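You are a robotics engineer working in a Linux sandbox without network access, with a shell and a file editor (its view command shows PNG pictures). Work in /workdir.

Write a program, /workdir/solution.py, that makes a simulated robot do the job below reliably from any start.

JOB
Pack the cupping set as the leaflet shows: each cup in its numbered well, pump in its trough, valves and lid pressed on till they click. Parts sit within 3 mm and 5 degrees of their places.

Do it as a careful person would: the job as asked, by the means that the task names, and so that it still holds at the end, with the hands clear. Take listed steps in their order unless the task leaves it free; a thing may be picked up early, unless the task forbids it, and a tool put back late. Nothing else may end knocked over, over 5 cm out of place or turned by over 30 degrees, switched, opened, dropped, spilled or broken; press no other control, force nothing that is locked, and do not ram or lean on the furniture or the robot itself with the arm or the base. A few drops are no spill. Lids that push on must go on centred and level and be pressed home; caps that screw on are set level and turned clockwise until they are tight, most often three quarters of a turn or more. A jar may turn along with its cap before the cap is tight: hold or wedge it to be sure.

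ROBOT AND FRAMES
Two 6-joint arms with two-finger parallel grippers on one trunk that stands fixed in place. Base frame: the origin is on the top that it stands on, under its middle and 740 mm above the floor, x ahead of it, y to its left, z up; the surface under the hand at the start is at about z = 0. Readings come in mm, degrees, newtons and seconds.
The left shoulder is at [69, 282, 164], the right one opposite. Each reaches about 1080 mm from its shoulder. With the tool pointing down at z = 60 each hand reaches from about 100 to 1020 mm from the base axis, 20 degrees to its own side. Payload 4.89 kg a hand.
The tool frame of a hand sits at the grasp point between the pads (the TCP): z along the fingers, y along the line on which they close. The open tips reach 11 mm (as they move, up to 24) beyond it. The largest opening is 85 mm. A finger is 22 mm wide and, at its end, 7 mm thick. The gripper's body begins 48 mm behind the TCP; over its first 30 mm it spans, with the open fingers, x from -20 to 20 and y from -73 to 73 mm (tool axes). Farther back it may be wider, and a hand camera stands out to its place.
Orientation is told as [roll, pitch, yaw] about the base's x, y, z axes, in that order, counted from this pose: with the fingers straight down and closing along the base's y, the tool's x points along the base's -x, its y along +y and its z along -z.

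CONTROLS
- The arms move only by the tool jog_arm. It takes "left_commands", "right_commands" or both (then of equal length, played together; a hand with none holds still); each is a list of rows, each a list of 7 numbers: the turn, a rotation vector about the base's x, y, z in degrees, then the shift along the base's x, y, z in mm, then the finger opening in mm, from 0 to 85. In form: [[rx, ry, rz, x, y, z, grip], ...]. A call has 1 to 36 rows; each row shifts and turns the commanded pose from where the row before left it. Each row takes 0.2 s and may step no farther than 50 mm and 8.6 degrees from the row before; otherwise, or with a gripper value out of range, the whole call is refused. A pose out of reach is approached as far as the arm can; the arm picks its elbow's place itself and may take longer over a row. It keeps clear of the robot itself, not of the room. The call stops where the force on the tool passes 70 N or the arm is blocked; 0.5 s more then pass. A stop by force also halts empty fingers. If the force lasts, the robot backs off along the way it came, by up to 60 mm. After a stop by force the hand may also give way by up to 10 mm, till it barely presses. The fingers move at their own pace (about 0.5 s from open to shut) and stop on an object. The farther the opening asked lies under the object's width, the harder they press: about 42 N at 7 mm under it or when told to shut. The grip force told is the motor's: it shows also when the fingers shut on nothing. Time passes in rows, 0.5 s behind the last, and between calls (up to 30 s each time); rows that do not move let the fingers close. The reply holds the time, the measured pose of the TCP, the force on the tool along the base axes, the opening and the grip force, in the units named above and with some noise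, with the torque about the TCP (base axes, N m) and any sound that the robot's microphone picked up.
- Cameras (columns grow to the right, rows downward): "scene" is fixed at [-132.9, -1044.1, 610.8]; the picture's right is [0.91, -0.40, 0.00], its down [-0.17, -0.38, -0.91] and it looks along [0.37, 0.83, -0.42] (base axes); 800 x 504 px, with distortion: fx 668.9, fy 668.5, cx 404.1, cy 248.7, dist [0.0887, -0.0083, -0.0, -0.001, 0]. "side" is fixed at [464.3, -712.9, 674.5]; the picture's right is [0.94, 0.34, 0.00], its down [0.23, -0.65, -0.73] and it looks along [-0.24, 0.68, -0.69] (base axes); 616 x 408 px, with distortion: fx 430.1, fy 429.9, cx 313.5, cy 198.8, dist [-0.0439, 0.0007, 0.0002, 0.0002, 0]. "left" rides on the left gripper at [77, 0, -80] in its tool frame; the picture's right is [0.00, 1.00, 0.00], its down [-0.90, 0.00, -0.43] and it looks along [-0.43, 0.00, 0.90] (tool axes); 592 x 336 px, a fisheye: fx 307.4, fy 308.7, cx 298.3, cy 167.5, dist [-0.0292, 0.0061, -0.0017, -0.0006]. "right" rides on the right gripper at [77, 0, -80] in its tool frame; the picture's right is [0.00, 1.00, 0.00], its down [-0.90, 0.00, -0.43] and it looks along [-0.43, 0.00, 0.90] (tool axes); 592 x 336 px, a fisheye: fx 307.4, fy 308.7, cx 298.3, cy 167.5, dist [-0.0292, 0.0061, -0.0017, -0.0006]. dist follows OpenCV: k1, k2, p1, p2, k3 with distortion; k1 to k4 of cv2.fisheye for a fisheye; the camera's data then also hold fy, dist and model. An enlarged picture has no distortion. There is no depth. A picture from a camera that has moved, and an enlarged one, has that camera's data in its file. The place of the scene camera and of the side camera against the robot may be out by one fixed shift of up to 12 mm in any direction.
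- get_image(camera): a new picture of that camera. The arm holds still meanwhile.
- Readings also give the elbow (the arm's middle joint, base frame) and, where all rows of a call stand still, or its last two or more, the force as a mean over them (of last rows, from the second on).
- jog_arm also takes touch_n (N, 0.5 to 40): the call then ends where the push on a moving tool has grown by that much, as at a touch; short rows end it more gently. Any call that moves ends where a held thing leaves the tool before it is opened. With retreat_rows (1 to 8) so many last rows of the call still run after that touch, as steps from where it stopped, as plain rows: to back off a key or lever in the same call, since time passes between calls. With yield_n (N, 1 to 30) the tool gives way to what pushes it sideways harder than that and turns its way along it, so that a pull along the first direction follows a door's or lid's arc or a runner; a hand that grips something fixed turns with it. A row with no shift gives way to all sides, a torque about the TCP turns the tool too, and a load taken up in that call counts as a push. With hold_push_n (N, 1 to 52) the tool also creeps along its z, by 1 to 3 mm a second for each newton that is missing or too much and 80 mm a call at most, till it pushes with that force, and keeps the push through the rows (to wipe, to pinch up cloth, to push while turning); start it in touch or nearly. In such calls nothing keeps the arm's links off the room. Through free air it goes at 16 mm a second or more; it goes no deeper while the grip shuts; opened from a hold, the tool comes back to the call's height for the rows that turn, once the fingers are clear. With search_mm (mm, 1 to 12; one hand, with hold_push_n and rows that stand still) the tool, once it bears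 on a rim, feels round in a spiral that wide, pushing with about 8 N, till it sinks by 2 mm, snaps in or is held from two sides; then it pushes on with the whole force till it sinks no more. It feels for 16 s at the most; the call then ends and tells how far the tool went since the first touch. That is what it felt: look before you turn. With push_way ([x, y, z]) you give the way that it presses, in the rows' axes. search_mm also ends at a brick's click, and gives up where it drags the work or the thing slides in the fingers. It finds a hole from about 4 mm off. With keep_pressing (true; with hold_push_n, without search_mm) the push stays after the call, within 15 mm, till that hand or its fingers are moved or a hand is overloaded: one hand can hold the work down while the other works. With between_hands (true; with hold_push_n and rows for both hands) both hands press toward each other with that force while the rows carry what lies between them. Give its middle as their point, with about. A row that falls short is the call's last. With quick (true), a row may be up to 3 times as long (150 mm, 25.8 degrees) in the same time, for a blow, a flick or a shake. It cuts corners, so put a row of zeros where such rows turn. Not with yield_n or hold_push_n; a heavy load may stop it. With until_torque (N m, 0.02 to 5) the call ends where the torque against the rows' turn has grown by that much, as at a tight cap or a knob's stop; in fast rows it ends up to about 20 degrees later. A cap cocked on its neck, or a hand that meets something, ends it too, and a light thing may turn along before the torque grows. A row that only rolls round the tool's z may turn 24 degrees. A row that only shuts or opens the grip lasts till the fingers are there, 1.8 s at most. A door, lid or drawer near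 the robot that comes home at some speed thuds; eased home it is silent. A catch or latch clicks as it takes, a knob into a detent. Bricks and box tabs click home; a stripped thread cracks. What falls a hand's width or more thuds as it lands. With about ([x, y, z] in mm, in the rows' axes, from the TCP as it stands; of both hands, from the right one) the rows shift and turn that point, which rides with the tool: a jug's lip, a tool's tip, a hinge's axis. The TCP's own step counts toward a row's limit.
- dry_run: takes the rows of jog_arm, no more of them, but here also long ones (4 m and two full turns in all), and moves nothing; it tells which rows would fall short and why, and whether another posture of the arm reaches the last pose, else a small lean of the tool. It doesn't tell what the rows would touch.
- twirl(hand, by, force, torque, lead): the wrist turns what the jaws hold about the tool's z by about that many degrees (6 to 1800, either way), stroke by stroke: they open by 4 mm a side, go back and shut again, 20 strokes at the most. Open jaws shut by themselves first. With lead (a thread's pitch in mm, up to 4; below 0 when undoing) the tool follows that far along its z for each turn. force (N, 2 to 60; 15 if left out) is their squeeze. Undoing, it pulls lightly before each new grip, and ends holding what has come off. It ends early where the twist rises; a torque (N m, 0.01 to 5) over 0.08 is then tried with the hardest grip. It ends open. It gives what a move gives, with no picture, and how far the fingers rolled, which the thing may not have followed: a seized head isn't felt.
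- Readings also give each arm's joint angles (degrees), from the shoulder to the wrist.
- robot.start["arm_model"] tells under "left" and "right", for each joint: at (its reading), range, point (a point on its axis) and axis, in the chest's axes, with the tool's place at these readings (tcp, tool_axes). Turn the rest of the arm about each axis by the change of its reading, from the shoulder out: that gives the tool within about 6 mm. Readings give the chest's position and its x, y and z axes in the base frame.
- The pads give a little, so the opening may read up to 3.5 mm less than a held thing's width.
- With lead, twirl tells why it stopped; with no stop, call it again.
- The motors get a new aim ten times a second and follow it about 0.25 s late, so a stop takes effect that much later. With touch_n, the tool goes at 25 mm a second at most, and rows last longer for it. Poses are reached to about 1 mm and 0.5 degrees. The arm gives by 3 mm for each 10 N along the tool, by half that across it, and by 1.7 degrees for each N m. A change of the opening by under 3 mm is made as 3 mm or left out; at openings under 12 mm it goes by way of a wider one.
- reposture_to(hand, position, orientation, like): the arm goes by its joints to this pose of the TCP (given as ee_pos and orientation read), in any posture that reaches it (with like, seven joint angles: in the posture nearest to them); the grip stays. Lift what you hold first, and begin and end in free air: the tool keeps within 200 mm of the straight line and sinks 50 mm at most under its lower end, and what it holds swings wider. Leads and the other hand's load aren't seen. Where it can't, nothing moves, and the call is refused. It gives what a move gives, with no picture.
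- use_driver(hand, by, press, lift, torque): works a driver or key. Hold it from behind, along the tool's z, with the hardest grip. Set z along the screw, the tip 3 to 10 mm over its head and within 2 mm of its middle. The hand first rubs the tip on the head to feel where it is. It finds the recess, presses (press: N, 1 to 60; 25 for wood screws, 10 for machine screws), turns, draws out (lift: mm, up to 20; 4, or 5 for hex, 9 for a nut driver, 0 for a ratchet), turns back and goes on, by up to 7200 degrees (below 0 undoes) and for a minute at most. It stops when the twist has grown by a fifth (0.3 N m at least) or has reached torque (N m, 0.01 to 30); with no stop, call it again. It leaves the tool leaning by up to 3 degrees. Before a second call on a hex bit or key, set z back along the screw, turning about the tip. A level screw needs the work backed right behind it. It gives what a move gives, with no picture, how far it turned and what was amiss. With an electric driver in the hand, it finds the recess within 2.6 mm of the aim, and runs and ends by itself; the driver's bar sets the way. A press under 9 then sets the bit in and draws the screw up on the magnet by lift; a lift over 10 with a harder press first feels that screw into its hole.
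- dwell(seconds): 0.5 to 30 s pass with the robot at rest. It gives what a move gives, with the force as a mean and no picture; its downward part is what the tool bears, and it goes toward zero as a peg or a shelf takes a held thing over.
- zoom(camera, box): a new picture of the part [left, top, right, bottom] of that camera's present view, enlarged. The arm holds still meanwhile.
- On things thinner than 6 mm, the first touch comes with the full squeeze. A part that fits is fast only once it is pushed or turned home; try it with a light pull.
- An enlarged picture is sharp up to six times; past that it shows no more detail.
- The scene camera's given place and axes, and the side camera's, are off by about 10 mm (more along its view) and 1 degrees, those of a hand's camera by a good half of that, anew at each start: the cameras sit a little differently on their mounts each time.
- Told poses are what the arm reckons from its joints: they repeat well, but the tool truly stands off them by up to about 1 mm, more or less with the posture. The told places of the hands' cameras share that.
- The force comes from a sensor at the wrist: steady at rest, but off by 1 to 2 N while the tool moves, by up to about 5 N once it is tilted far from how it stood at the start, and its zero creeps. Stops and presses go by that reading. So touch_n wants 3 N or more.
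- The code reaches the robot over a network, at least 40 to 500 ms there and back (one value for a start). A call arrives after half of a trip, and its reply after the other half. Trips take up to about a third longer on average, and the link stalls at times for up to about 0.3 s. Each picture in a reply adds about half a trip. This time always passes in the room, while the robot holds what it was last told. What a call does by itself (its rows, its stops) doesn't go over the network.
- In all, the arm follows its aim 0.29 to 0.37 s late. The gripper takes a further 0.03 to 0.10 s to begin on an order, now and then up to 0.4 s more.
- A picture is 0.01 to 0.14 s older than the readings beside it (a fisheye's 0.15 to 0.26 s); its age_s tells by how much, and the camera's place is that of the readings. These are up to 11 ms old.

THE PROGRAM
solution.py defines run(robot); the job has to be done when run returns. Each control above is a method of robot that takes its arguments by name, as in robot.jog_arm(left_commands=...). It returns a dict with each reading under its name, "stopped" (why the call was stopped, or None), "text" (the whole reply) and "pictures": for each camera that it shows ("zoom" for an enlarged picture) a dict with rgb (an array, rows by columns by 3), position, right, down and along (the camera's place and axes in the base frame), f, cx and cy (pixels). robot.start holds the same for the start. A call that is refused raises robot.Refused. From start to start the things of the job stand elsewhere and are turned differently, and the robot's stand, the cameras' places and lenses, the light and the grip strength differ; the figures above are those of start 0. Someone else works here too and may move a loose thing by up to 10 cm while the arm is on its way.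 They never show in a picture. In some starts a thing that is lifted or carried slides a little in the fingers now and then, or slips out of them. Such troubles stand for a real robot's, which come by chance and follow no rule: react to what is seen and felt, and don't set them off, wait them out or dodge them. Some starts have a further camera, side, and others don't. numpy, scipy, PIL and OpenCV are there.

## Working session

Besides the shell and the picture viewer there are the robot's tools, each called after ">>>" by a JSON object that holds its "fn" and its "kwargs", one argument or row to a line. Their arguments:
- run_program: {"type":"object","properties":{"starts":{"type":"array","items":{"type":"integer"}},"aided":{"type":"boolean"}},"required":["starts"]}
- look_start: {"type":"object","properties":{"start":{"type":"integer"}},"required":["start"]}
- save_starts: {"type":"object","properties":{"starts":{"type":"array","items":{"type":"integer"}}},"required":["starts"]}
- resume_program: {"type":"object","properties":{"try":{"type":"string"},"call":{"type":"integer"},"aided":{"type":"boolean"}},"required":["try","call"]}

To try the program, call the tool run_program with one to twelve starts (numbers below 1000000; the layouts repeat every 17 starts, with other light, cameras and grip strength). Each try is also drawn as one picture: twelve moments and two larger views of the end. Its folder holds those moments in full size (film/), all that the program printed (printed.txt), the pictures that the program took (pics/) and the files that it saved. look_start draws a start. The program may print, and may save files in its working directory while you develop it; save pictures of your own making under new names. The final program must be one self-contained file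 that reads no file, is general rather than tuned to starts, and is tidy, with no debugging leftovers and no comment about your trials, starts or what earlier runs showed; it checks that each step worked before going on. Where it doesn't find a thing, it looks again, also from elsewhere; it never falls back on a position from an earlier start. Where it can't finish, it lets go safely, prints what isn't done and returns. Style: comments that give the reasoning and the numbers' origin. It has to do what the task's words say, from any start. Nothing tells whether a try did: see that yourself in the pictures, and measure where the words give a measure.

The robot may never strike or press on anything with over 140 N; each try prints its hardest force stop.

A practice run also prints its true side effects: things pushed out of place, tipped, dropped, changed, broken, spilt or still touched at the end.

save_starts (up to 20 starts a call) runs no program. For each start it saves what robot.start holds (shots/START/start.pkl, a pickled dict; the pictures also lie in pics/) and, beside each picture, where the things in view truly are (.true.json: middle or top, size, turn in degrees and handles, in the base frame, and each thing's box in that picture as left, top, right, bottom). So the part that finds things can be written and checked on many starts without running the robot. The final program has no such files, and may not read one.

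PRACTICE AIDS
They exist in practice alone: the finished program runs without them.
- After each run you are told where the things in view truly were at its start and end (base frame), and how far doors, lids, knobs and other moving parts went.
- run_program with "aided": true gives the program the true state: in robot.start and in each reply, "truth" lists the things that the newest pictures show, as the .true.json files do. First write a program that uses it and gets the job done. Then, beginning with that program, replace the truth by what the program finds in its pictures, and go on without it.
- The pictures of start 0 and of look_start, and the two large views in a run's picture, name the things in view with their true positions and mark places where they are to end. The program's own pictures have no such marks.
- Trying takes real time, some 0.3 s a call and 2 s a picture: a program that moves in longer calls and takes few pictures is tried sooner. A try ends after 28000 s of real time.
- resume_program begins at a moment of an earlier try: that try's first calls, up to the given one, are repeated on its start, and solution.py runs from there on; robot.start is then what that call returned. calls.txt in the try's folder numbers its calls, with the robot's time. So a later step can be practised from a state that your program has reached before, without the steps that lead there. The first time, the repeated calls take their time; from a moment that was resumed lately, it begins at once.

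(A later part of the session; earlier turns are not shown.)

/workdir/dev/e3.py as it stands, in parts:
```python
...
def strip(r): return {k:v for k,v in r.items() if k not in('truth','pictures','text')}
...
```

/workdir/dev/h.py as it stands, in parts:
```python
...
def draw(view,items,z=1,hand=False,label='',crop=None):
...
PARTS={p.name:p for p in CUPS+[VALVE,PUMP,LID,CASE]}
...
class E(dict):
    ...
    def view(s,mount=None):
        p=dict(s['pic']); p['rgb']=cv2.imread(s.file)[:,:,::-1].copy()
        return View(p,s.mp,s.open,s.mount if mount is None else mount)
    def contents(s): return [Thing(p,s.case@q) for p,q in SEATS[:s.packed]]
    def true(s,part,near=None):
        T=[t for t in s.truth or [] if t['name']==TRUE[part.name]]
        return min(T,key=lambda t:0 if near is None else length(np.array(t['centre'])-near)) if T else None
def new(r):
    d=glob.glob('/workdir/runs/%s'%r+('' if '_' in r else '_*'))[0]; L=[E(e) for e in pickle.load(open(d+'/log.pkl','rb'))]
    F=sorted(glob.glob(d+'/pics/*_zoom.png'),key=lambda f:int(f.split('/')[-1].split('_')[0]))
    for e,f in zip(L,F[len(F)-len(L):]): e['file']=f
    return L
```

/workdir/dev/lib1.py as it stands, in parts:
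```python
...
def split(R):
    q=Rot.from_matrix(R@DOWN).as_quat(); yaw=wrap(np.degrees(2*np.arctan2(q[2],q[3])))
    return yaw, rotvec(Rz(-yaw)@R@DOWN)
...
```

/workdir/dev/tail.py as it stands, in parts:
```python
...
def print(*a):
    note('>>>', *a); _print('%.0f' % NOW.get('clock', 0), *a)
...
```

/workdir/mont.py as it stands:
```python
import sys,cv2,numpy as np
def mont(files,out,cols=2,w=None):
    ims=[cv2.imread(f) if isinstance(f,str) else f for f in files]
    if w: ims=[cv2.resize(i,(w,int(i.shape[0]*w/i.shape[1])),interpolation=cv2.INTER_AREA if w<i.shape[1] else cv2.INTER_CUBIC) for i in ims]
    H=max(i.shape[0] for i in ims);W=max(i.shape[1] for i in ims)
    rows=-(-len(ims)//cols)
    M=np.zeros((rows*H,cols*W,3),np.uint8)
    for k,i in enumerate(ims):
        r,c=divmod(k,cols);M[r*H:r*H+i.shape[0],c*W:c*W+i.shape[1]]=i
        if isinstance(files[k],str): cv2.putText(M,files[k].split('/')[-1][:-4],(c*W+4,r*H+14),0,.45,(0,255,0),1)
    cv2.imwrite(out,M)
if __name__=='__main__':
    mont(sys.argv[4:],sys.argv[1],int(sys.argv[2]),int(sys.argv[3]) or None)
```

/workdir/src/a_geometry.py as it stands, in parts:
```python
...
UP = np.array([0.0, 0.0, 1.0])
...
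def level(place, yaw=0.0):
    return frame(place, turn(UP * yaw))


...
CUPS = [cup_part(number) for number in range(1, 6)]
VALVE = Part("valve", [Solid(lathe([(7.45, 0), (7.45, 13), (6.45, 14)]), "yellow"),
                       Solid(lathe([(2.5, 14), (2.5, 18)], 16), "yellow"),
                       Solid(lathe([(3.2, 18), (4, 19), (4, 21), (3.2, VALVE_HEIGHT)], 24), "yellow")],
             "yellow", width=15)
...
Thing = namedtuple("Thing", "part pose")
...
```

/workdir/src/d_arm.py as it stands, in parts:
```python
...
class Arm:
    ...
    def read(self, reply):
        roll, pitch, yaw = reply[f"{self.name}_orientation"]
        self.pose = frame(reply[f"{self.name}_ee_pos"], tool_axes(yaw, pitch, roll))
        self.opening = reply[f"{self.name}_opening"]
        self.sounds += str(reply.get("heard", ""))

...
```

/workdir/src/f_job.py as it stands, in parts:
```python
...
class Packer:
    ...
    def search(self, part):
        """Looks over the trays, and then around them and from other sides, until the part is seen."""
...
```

```bash
cd /workdir; cat > dev/slides.py <<'EOF'
import sys,glob,re,numpy as np
for d in sorted(glob.glob('/workdir/runs/%s_*'%sys.argv[1])):
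    out=[]; part=''
    for l in open(d+'/events.txt'):
        m=re.search(r'grasp (cup \d|\w+) open',l)
        if m: part=m.group(1)
        m=re.search(r'see_load s([\d.]+).*err \[(.*?)\].*tilt ([\d.]+)/(\d+) moved \[(.*?)\]',l)
        if m:
            mv=np.array(m.group(5).split(),float); er=np.array(m.group(2).split(),float)
            if np.abs(mv).max()>1.9 or np.abs(er[:2]).max()>1.6 or abs(er[2])>2.5: out.append(f'   {l[:6]} {part} s{m.group(1)} moved {mv} err {er} tilt {m.group(3)}/{m.group(4)}')
        if 'left the f' in l or ('#' in l and 'jog_arm' in l and 'snap' not in l): out.append('   '+l.strip()[:170])
    print(d.split('_')[-1]); print('\n'.join(out))
EOF
python dev/slides.py 022
```

```text
start18

start19
     98.5 cup 1 s0.73 moved [-0.9 -0.4  1.3] err [ 1.8 -1.5  2.2] tilt 0.4/2
start20
    105.6 cup 1 s0.61 moved [-0.5 -0.5  3. ] err [-0.4  0.7  0.4] tilt 2.1/1
    111.2 cup 1 s0.83 moved [-0.4 -0.   2.7] err [-0.8 -0.2  0.1] tilt 2.2/2
    180.3 cup 3 s0.76 moved [-1.1 -0.2  2.3] err [-1.  -0.5  1.6] tilt 1.5/0
start21
    154.8 cup 2 s0.72 moved [-0.7  0.8  2. ] err [ 0.9 -0.   1.7] tilt 1.1/1
    232.8 cup 4 s0.74 moved [0.1 0.1 2.2] err [-0.2 -0.   1.3] tilt 1.2/0
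    239.0 cup 4 s0.70 moved [-0.7 -0.2  2.1] err [ 0.1 -0.5  0.5] tilt 0.0/0
start22
     88.9 cup 1 s0.75 moved [-0.1 -0.7  0.9] err [-0.  -1.7  1.6] tilt 1.8/1
     94.3 cup 1 s0.74 moved [-0.1 -0.7  1.1] err [ 0.2 -2.   2.4] tilt 1.3/1
    170.4 cup 3 s0.46 moved [ 0.2 -0.4  5.1] err [-0.7  0.2  4.4] tilt 4.4/1
    175.8 cup 3 s0.47 moved [ 0.  -0.4  6.9] err [-0.9  0.4  2.9] tilt 1.4/4
    184.8 cup 3 s0.63 moved [ 0.4 -0.   6.9] err [-0.3  0.   2.3] tilt 3.8/4
    419.7 valve s0.38 moved [ 0.8 -0.3  1.2] err [-6.5  0.6 -4. ] tilt 1.3/1
    423.0 valve s0.47 moved [ 0.6 -0.1  1.4] err [-6.6  0.7 -4.6] tilt 8.0/1
start23

start25
    375.9 valve s0.62 moved [ 1.9 -0.2 -0.3] err [-2.6  0.5 -1.4] tilt 1.0/1
    379.6 valve s0.65 moved [ 1.6 -0.1 -0.2] err [-2.2  0.4 -1.3] tilt 0.4/1
start26
    127.9 cup 1 s0.51 moved [-1.5 -1.1  4.7] err [-1.5 -0.9  0.6] tilt 8.5/5
    135.7 cup 1 s0.51 moved [-2.  -0.7  4.3] err [-1.6 -0.5  0. ] tilt 2.0/9
    145.7 cup 1 s0.54 moved [-1.5 -1.   4.3] err [-2.9 -0.2  0.1] tilt 1.4/11
    158.4 cup 1 s0.49 moved [-2.  -0.3  4.1] err [-2.2  0.1 -0.4] tilt 2.3/12
    252.7 cup 3 s0.71 moved [-1.8 -0.1  1.5] err [ 1.9 -1.2  1.8] tilt 1.2/0
    260.1 cup 3 s0.80 moved [-2.   0.2  1.8] err [ 2.1 -0.9  2.2] tilt 0.8/1
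    750.8 pump s0.73 moved [ 1.   0.5 -0.4] err [ 0.  -0.5 -3.2] tilt 1.4/0
start27
    107.0 cup 1 s0.87 moved [-1.3  0.4  2.2] err [ 1.5 -0.3  1.3] tilt 0.9/1
    151.9 cup 2 s0.75 moved [-0.8 -0.6  1.5] err [ 1.1 -1.7  2.4] tilt 0.4/0
    208.7 cup 3 s0.72 moved [-0.8 -0.2  2.2] err [ 1.  -0.7  2.6] tilt 1.3/0
    250.6 cup 4 s0.74 moved [-1.4 -0.3  2.2] err [1.7 0.5 1.6] tilt 1.0/0
    298.1 cup 5 s0.73 moved [-1.3 -0.5  2.1] err [ 1.2 -0.2  1.2] tilt 1.4/1
    435.9 valve s0.50 moved [-0.3  0.2  2.5] err [ 0.  -0.4  0.2] tilt 0.9/1
    440.0 valve s0.87 moved [0.  0.6 2.3] err [ 0.3 -0.5 -0.2] tilt 1.1/1
    544.5 valve s0.91 moved [-1.  -0.3  2.3] err [-0.5  0.6  1.1] tilt 1.3/1
start28
    109.6 cup 1 s0.70 moved [ 0.3 -0.3  2. ] err [-0.  -0.7  2.3] tilt 0.5/0
    155.8 cup 2 s0.66 moved [-0.3  0.3  2.2] err [0.2 0.1 2.1] tilt 0.6/0
    162.8 cup 2 s0.65 moved [-0.6 -0.6  2.3] err [-0.3 -0.9  2.3] tilt 1.2/0
   196.5 #112 jog_arm stopped in row 5 (right hand): the held thing left the tool; the commanded pose is now the measured one None
   196.5 >>> the cup 3 left the fingers; trying again
    608.8 valve s0.84 moved [ 1.  -0.2  2. ] err [ 0.3  0.5 -1.4] tilt 0.4/3
    613.5 valve s0.83 moved [ 0.9 -0.1  2.7] err [ 0.7  0.5 -0.5] tilt 0.0/3
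    687.4 pump s0.70 moved [-0.4  0.4  0.2] err [-1.1 -0.5 -3. ] tilt 1.2/0
start29
    637.0 lid s0.82 moved [-1.5  0.   2. ] err [-1.3  0.2  2.1] tilt 1.2/0
start7
   88.6 #59 jog_arm stopped in row 5 (right hand): the held thing left the tool; the commanded pose is now the measured one None
   88.6 >>> the cup 1 left the fingers; trying again
    553.7 pump s0.69 moved [ 1.1  0.2 -1.6] err [ 2.2 -0.9 -1.3] tilt 1.1/1
```

```bash
cd /workdir; grep -vE 'see_case|settle' runs/022_start18/events.txt | awk '$1>225 && $1<260 || $1>385' | cut -c1-200 | awk '!/dry/ || c++<4' | head -24; echo; grep -vE 'see_case|settle' runs/022_start20/events.txt | awk '$1>238' | cut -c1-230 | head -12; echo;  grep -vE 'see_case|settle' runs/022_start22/events.txt | awk '$1>400 && $1<470' | cut -c1-200; grep -E ' pic |nipple' runs/022_start25/events.txt | awk '$1>425 && $1<483';  grep -E ' pic |nipple' runs/022_start29/events.txt | awk '$1>505 && $1<535'
```

```text
 226.1    feel_to touch z 7.3
 231.4 pic 30 #135 persist/pack [313.9 106.3 165.2 104.8   0.8]
 231.4    sits s0.83 True
 236.6 pic 31 #139 pack/pick [ 403.  -247.   168.6  105.8    0. ]
 236.6    see_loose v(211,-249) v(233,-159) v(222,-204) c5(333,-174) c4(403,-247) v(201,-294) v(244,-114) v(383,-573) v(340,-629) v(187,300)
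 242.9 pic 32 #142 pick/grasp [ 403.4 -246.9  106.   102.4    0.1]
 242.9 >>> the cup 4 is no longer under the fingers; trying again
 248.2 pic 33 #146 search/overlook [ 369.6 -350.2  330.2  134.8    0.2]
 248.2    see_loose v(202,-294) v(212,-249) v(234,-159) v(244,-115) v(223,-204) v(339,-558) c5(333,-174) c4(395,-190) v(383,-573) v(340,-629) v(187,300)
 254.8 pic 34 #150 pack/pick [ 394.1 -190.1  168.   135.2    0.3]
 254.8    see_loose v(212,-249) v(222,-204) v(243,-114) c5(333,-174) c4(393,-190) v(202,-294) v(234,-159) v(339,-558) v(383,-573) v(340,-629) v(187,300)
 388.5 #231 jog_arm None snap
 393.5 pic 48 #235 persist/pack [200.2 173.  165.6 149.6   0.1]
 393.5    sits s1.00 True
 393.5 dry right hand would fall short: row 1, 2, 3, 4 (row 1: the arm would meet the other arm; short by 49.0 mm and 0.0 degrees; no clear posture reaches the last pose from here)
 393.5 dry right hand would fall short: row 1, 2, 3, 4 (row 1: the arm would meet the other arm; short by 49.0 mm and 6.0 degrees; no clear posture reaches the last pose from here)
 393.5 dry right hand would fall short: row 1, 2, 3, 4 (row 1: the arm would meet the other arm; short by 47.0 mm and 6.0 degrees; no clear posture reaches the last pose from here)
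 393.5 dry right hand would fall short: row 1, 2, 3, 4 (row 1: the arm would meet the other arm; short by 50.0 mm and 11.0 degrees; no clear posture reaches the last pose from here)
 393.5 >>> there is no room to grip the valve; trying again
 421.4 >>> there is no room to grip the valve; trying again
 421.4 >>> there is no room to grip the valve; trying again
 421.4 >>> there is no room to grip the valve; trying again
 421.4 >>> there is no room to grip the valve; trying again
 421.4 >>> there is no room to grip the valve; trying again

 238.9 pic 37 #170 pack/pick [305.8 -37.6 169.5  -0.6   0.3]
 238.9    see_loose v(209,6) v(206,-40) v(200,-132) v(203,-86) c5(306,-37) v(197,-178) v(602,203) v(379,-427) v(329,-298) v(234,-283)
 244.0 pic 38 #173 pick/grasp [306.1 -37.1 106.7   1.4   0.6]
 252.4    grasp cup 5 open 33.6 err [-1.7 -0.3  2.8] yaw 1.3/-93 tilt 0.1/0 held [-0.1 -0.  55.2]
 252.4 dry right hand would fall short: row 3, 4 (row 3: the arm would meet the other arm; short by 38.0 mm and 0.0 degrees; no clear posture reaches the last pose from here; it does with the tool turned by [20.
 252.4 dry right hand would fall short: row 3, 4 (row 3: the arm would meet the other arm; short by 49.0 mm and 2.0 degrees; no clear posture reaches the last pose from here)
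 252.4 dry right hand would fall short: row 3, 4 (row 3: the arm would meet the other arm; short by 52.0 mm and 3.0 degrees; no clear posture reaches the last pose from here)
 252.4 dry right hand would fall short: row 8, 9 (row 8: the arm would meet the other arm; short by 36.0 mm and 21.0 degrees; no clear posture reaches the last pose from here; it does with the tool turned by [-2
 252.4 dry right hand would fall short: row 3, 4 (row 3: the arm would meet the other arm; short by 62.0 mm and 6.0 degrees; no clear posture reaches the last pose from here)
 252.4 dry right hand would fall short: row 3, 4 (row 3: the arm would meet the other arm; short by 59.0 mm and 7.0 degrees; no clear posture reaches the last pose from here)
 252.4 dry right hand would fall short: row 3, 4 (row 3: the arm would meet the other arm; short by 72.0 mm and 10.0 degrees; no clear posture reaches the last pose from here)
 252.4 dry right hand would fall short: row 3, 4 (row 3: the arm would meet the other arm; short by 59.0 mm and 9.0 degrees; no clear posture reaches the last pose from here)

 405.4 pic 57 #300 pick/grasp [ 245.7 -297.1   63.5  165.4   20.2]
 413.1    grasp valve open 14.8 err [-0.5  0.3  0.3] yaw 0.3/82 tilt 0.2/0 held [ 2.3  0.  31. ]
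 416.2 pic 58 #309 pack/insert [432.9  49.8 149.1 172.2  19.9]
 416.2 >>> the valve cannot be made out in the fingers; trying again
 419.7 pic 59 #314 pack/insert [432.9  49.6 149.3 172.3  19.9]
 419.7    see_load s0.38 [-1.7  0.  38.1] pitch -19.8 err [-6.5  0.6 -4. ] yaw 7.2/90 tilt 1.3/1 moved [ 0.8 -0.3  1.2]
 423.0 pic 60 #318 pack/insert [439.2  48.7 133.4 172.3  19.9]
 423.0    see_load s0.47 [-0.4  0.1 38.3] pitch -27.8 err [-6.6  0.7 -4.6] yaw 7.4/90 tilt 8.0/1 moved [ 0.6 -0.1  1.4]
 423.0    see_nipple s0.72 [-0.9 -0.3  0. ]
 434.3    feel_to touch z 65.2
 442.6 >>> the valve is not under the fingers; trying again
 449.2 pic 61 #334 pack/pick [ 241.  -265.6  143.7   74.5   30. ]
 449.2    see_loose v(222,-338) v(229,-491)
 455.4 pic 62 #337 pick/grasp [ 228.4 -310.8   61.2   75.    30. ]
 463.1    grasp valve open 14.4 err [-0.7 -0.1 -0.2] yaw 0.1/82 tilt 0.0/0 held [-4.5  0.  32.3]
 466.3 pic 63 #346 pack/insert [426.6  62.4 149.2  82.   29.9]
 466.3    see_load s0.89 [-4.5 -0.  32.6] pitch 30.0 err [-0.   0.1 -0.4] yaw 7.1/89 tilt 1.1/0 moved [ 0.3 -0.   0.1]
 469.5 pic 64 #350 pack/insert [426.4  62.4 128.8  82.4  30. ]
 469.5    see_load s0.82 [-4.5  0.2 32.5] pitch 30.1 err [-0.4  0.2 -0.6] yaw 7.4/90 tilt 1.4/0 moved [ 0.4 -0.2 -0.3]
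 469.5    see_nipple s0.63 [-1.  -0.4 -0. ]
 427.9 pic 58 #300 pack/insert [264.5  13.9 128.2  28.6  20.3]
 427.9    see_nipple s0.85 [-0.7  0.3  0. ]
 448.5 pic 59 #313 persist/pack [256.6  10.5 165.6  28.2   0.4]
 452.1 pic 60 #317 pack/pick [ 269.6 -320.3  143.8   30.1   29.9]
 458.6 pic 61 #320 pick/grasp [ 229.  -344.    62.2   30.1   30. ]
 470.6 pic 62 #329 pack/insert [288.   84.5 149.7  28.7  30.1]
 474.2 pic 63 #333 pack/insert [287.9  84.4 129.6  28.7  30.1]
 478.4 pic 64 #338 pack/insert [287.7  84.7 150.   28.6  30. ]
 482.0 pic 65 #342 pack/insert [288.   84.6 128.9  28.5  30. ]
 507.4 pic 61 #333 pack/insert [ 440.3 -116.4  149.1   27.    29.7]
 511.2 pic 62 #337 pack/insert [ 439.8 -115.6  128.8   27.    29.7]
 515.6 pic 63 #342 pack/insert [ 440.4 -116.2  149.8   27.6   29.7]
 519.5 pic 64 #346 pack/insert [ 440.1 -115.6  129.2   27.6   29.8]
 523.9 pic 65 #351 pack/insert [ 439.9 -115.8  149.8   27.6   29.7]
 527.7 pic 66 #355 pack/insert [ 439.7 -115.7  129.2   27.6   29.8]
 527.7    see_nipple s0.42 [ 0.1 -0.1 -0. ]
```

```bash
cd /workdir; cat > dev/t15.py <<'EOF'
exec(open('/workdir/dev/h.py').read())
ims=[]
def tv(e,v):
    t=e.true(VALVE,v.tool[:3,3]); return Thing(VALVE,level(np.array(t['centre'])-UP*11))
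L=new('022_start22')
for i in (58,60):
    e=L[i]; v=e.view(); ims.append(draw(v,[tv(e,v)],label='22:%d'%i,crop=35))
e=new('022_start25')[63]; v=e.view(); ims.append(draw(v,[e.contents()[4],tv(e,v)],label='25:63'))
e=new('022_start29')[62]; v=e.view(); ims.append(draw(v,[e.contents()[4],tv(e,v)],label='29:62'))
L=new('022_start26'); 
for e in L:
    if 157<e.clock<159: v=e.view(); ims.append(draw(v,[Thing(CUPS[0],v.tool@e.load[1])],label='26'))
e=new('022_start18')[33]; v=e.view(); ims.append(draw(v,[Thing(PARTS[n],p) for n,p in new('022_start18')[34].loose],label='18'))
ims=[cv2.resize(i,(560,560)) for i in ims]
cv2.imwrite('/workdir/view/a.png',np.vstack([np.hstack(ims[:3]),np.hstack(ims[3:])]))
EOF
python dev/t15.py
```

```text
(no output)
```

View /workdir/view/a.png

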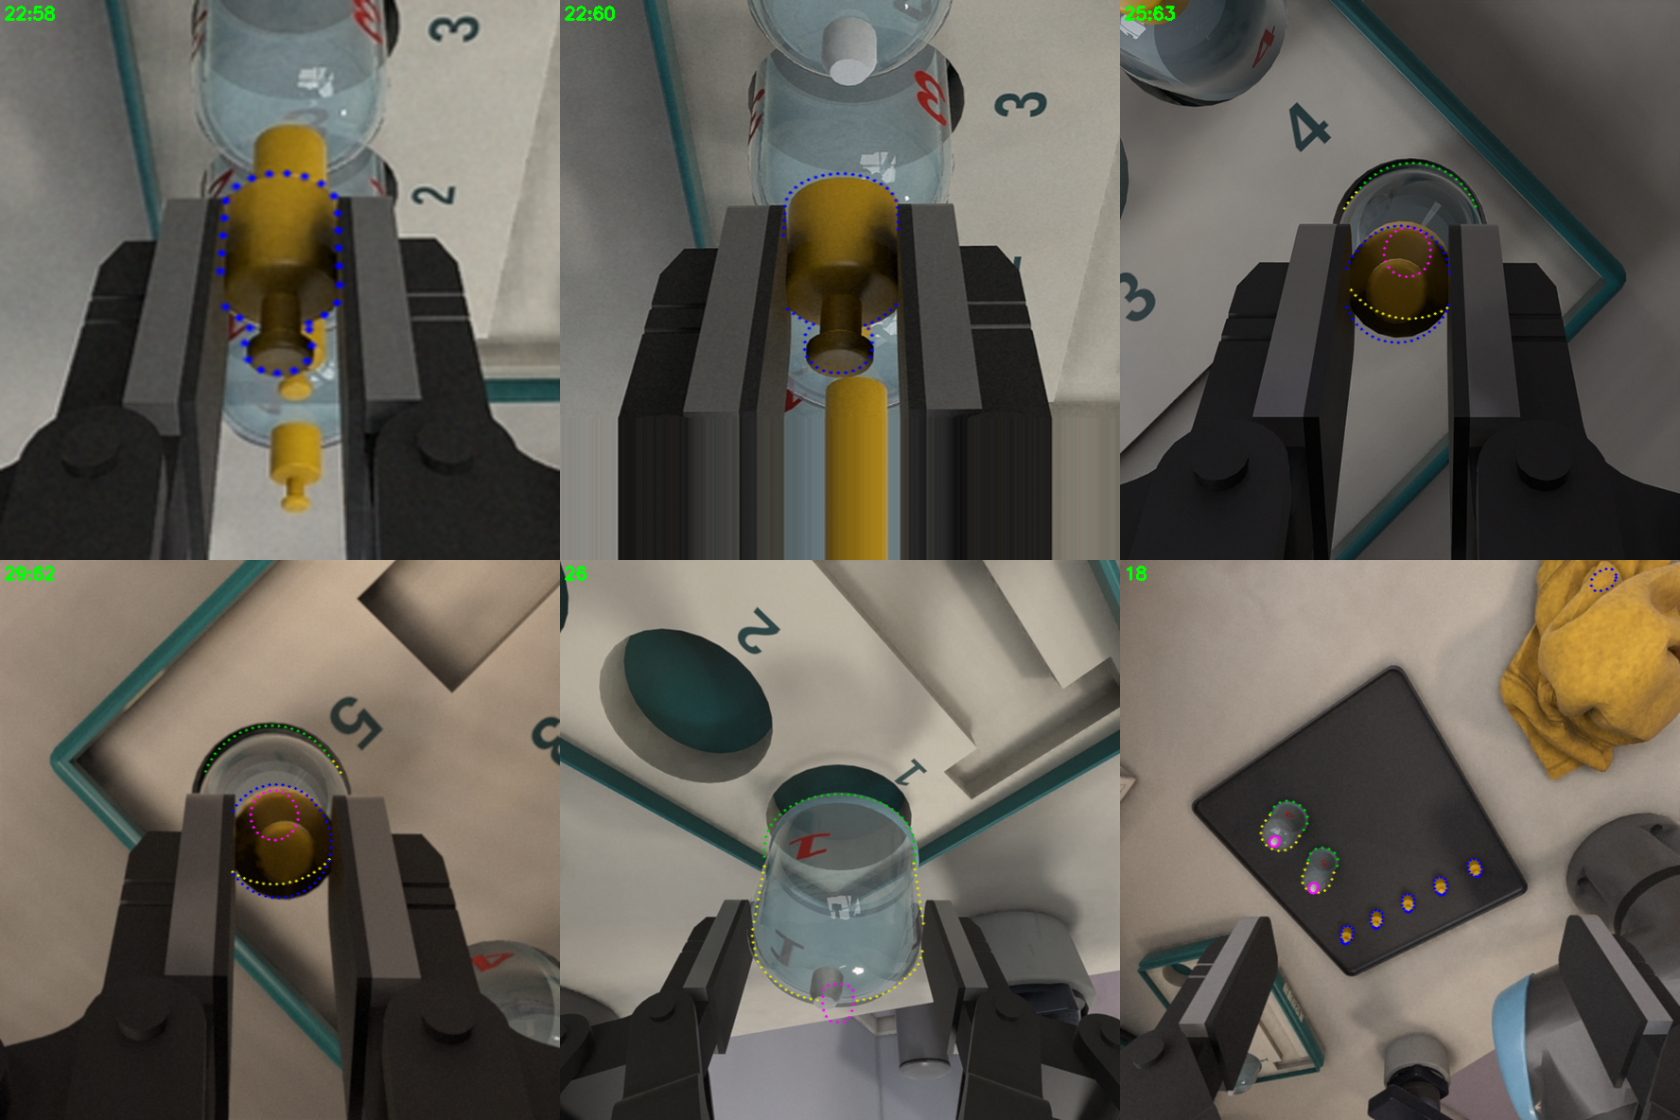

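```bash
cd /workdir; grep -vE 'see_case|settle' runs/022_start19/events.txt | awk '$1>495 && $1<575' | cut -c1-160 | awk '!/dry/ || c++<1'; echo; grep -vE 'see_case|settle' runs/022_start27/events.txt | awk '$1>158 && $1<180' | cut -c1-160; grep -nE '^ *(9[0-9]|10[0-3])\b' runs/022_start27/calls.txt | cut -c1-200 | tail -14; for s in 7 28; do grep -A3 'left the fingers' runs/022_start$s/events.txt | cut -c1-200; done; cat > dev/t16.py <<'EOF'
exec(open('/workdir/dev/h.py').read())
L=new('022_start19'); ims=[]
for e in L:
    if 500<e.clock<570 and 'grasp' in e.tag: v=e.view(); ims.append(draw(v,[Thing(PARTS[n],p) for n,p in e.loose],label='%.0f'%e.clock))
cv2.imwrite('/workdir/view/a.png',np.hstack([cv2.resize(i,(450,450)) for i in ims[:3]]))
EOF
python dev/t16.py
```

```text
 495.3 pic 64 #349 search/overlook [ 369.8  349.6  329.5 -135.1    0.5]
 495.3    see_loose l(410,444) p(274,465)
 495.3 dry left hand would fall short: row 14 (row 14: the arm would meet the robot's body; short by 63.0 mm and 0.0 degrees; no clear posture reaches the last 
 503.4 pic 65 #363 pack/pick [281.8 498.9 147.3 -80.1  13.7]
 503.4    see_loose p(275,465) l(410,444)
 511.0 pic 66 #366 pick/grasp [276.8 481.1  69.  -80.2  13.7]
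 514.3    feel_to touch z 29.9
 514.3 >>> the fingers met something on their way down to the pump; trying again
 519.7 pic 67 #372 search/overlook [ 369.7  349.3  330.1 -135.2    0.4]
 519.7    see_loose l(413,444) p(274,465)
 528.3 pic 68 #386 pack/pick [284.3 485.5 147.7 -80.   13.6]
 528.3    see_loose p(274,465) l(413,444)
 535.7 pic 69 #389 pick/grasp [279.9 467.5  69.2 -80.   13.6]
 539.3    feel_to touch z 24.0
 539.3 >>> the fingers met something on their way down to the pump; trying again
 544.7 pic 70 #395 search/overlook [ 370.1  349.   330.5 -135.1    0.4]
 544.7    see_loose l(417,444) p(275,465)
 552.5 pic 71 #406 pack/pick [280.6 516.3 148.4 -80.4  25.7]
 552.5    see_loose p(275,465) l(417,444)
 561.5 pic 72 #409 pick/grasp [278.8 477.5  68.2 -80.4  25.7]
 569.7    grasp pump open 27.9 err [ 0.1 -0.1  0.3] yaw 100.0/100 tilt 0.0/0 held [10.3 -0.5 18.1]
 573.1 pic 73 #418 pack/insert [ 305.1   77.1  139.8 -158.2   25.8]
 573.1    see_load s0.87 [10.4 -0.1 18.6] pitch -25.2 err [-0.2 -0.4 -0.3] yaw 21.8/22 tilt 1.2/0 moved [0.3 0.1 0.1]

 162.9 pic 24 #102 persist/pack [277.8 -25.4 165.1 140.9   1.4]
 162.9    sits s0.69 True
 167.8 pic 25 #106 pack/pick [ 342.7 -429.7  167.   145.3    0.4]
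 167.8    see_loose v(252,-333) v(248,-379) v(255,-287) v(245,-425) v(242,-471) c4(434,-392) c5(353,-331) c3(341,-431)
 172.2 >>> the right arm fell short; trying again
 176.7 pic 26 #111 search/overlook [ 369.7 -350.   330.   135.5    0.1]
 176.7    see_loose v(252,-333) v(255,-288) v(246,-427) v(250,-379) v(243,-470) c3(342,-430) c5(551,-230)
90:90 142.6 s dry_run
91:91 145.5 s jog_arm
92:92 145.7 s zoom
93:93 147.4 s jog_arm
94:94 150.9 s jog_arm
95:95 151.9 s jog_arm
96:96 152.2 s zoom
97:97 154.7 s jog_arm
98:98 157.6 s jog_arm
99:99 159.5 s jog_arm
100:100 161.2 s jog_arm
101:101 162.9 s jog_arm
102:102 163.2 s zoom
103:103 164.2 s dry_run
  88.6 >>> the cup 1 left the fingers; trying again
  92.1 pic 16 #63 search/overlook [ 369.3 -349.6  329.9  135.2    0.1]
  92.1    see_loose v(231,-323) v(231,-369) v(230,-277) v(229,-185) v(230,-231) v(207,-514) v(213,-550) c2(409,-195) c1(409,-357) c3(326,-321) c4(415,-275)
  96.5 pic 17 #67 pack/pick [ 425.8 -372.8  166.6  136.2    9.9]
 196.5 >>> the cup 3 left the fingers; trying again
 200.6 pic 26 #116 search/overlook [ 369.7 -350.1  330.   134.9    0.3]
 200.6    see_loose v(210,-279) v(207,-325) v(204,-371) v(213,-233) v(216,-187) c3(301,-339) c5(314,-231) c4(395,-293)
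 206.7 pic 27 #120 pack/pick [ 320.6 -350.9  168.5  148.4    9.9]
```

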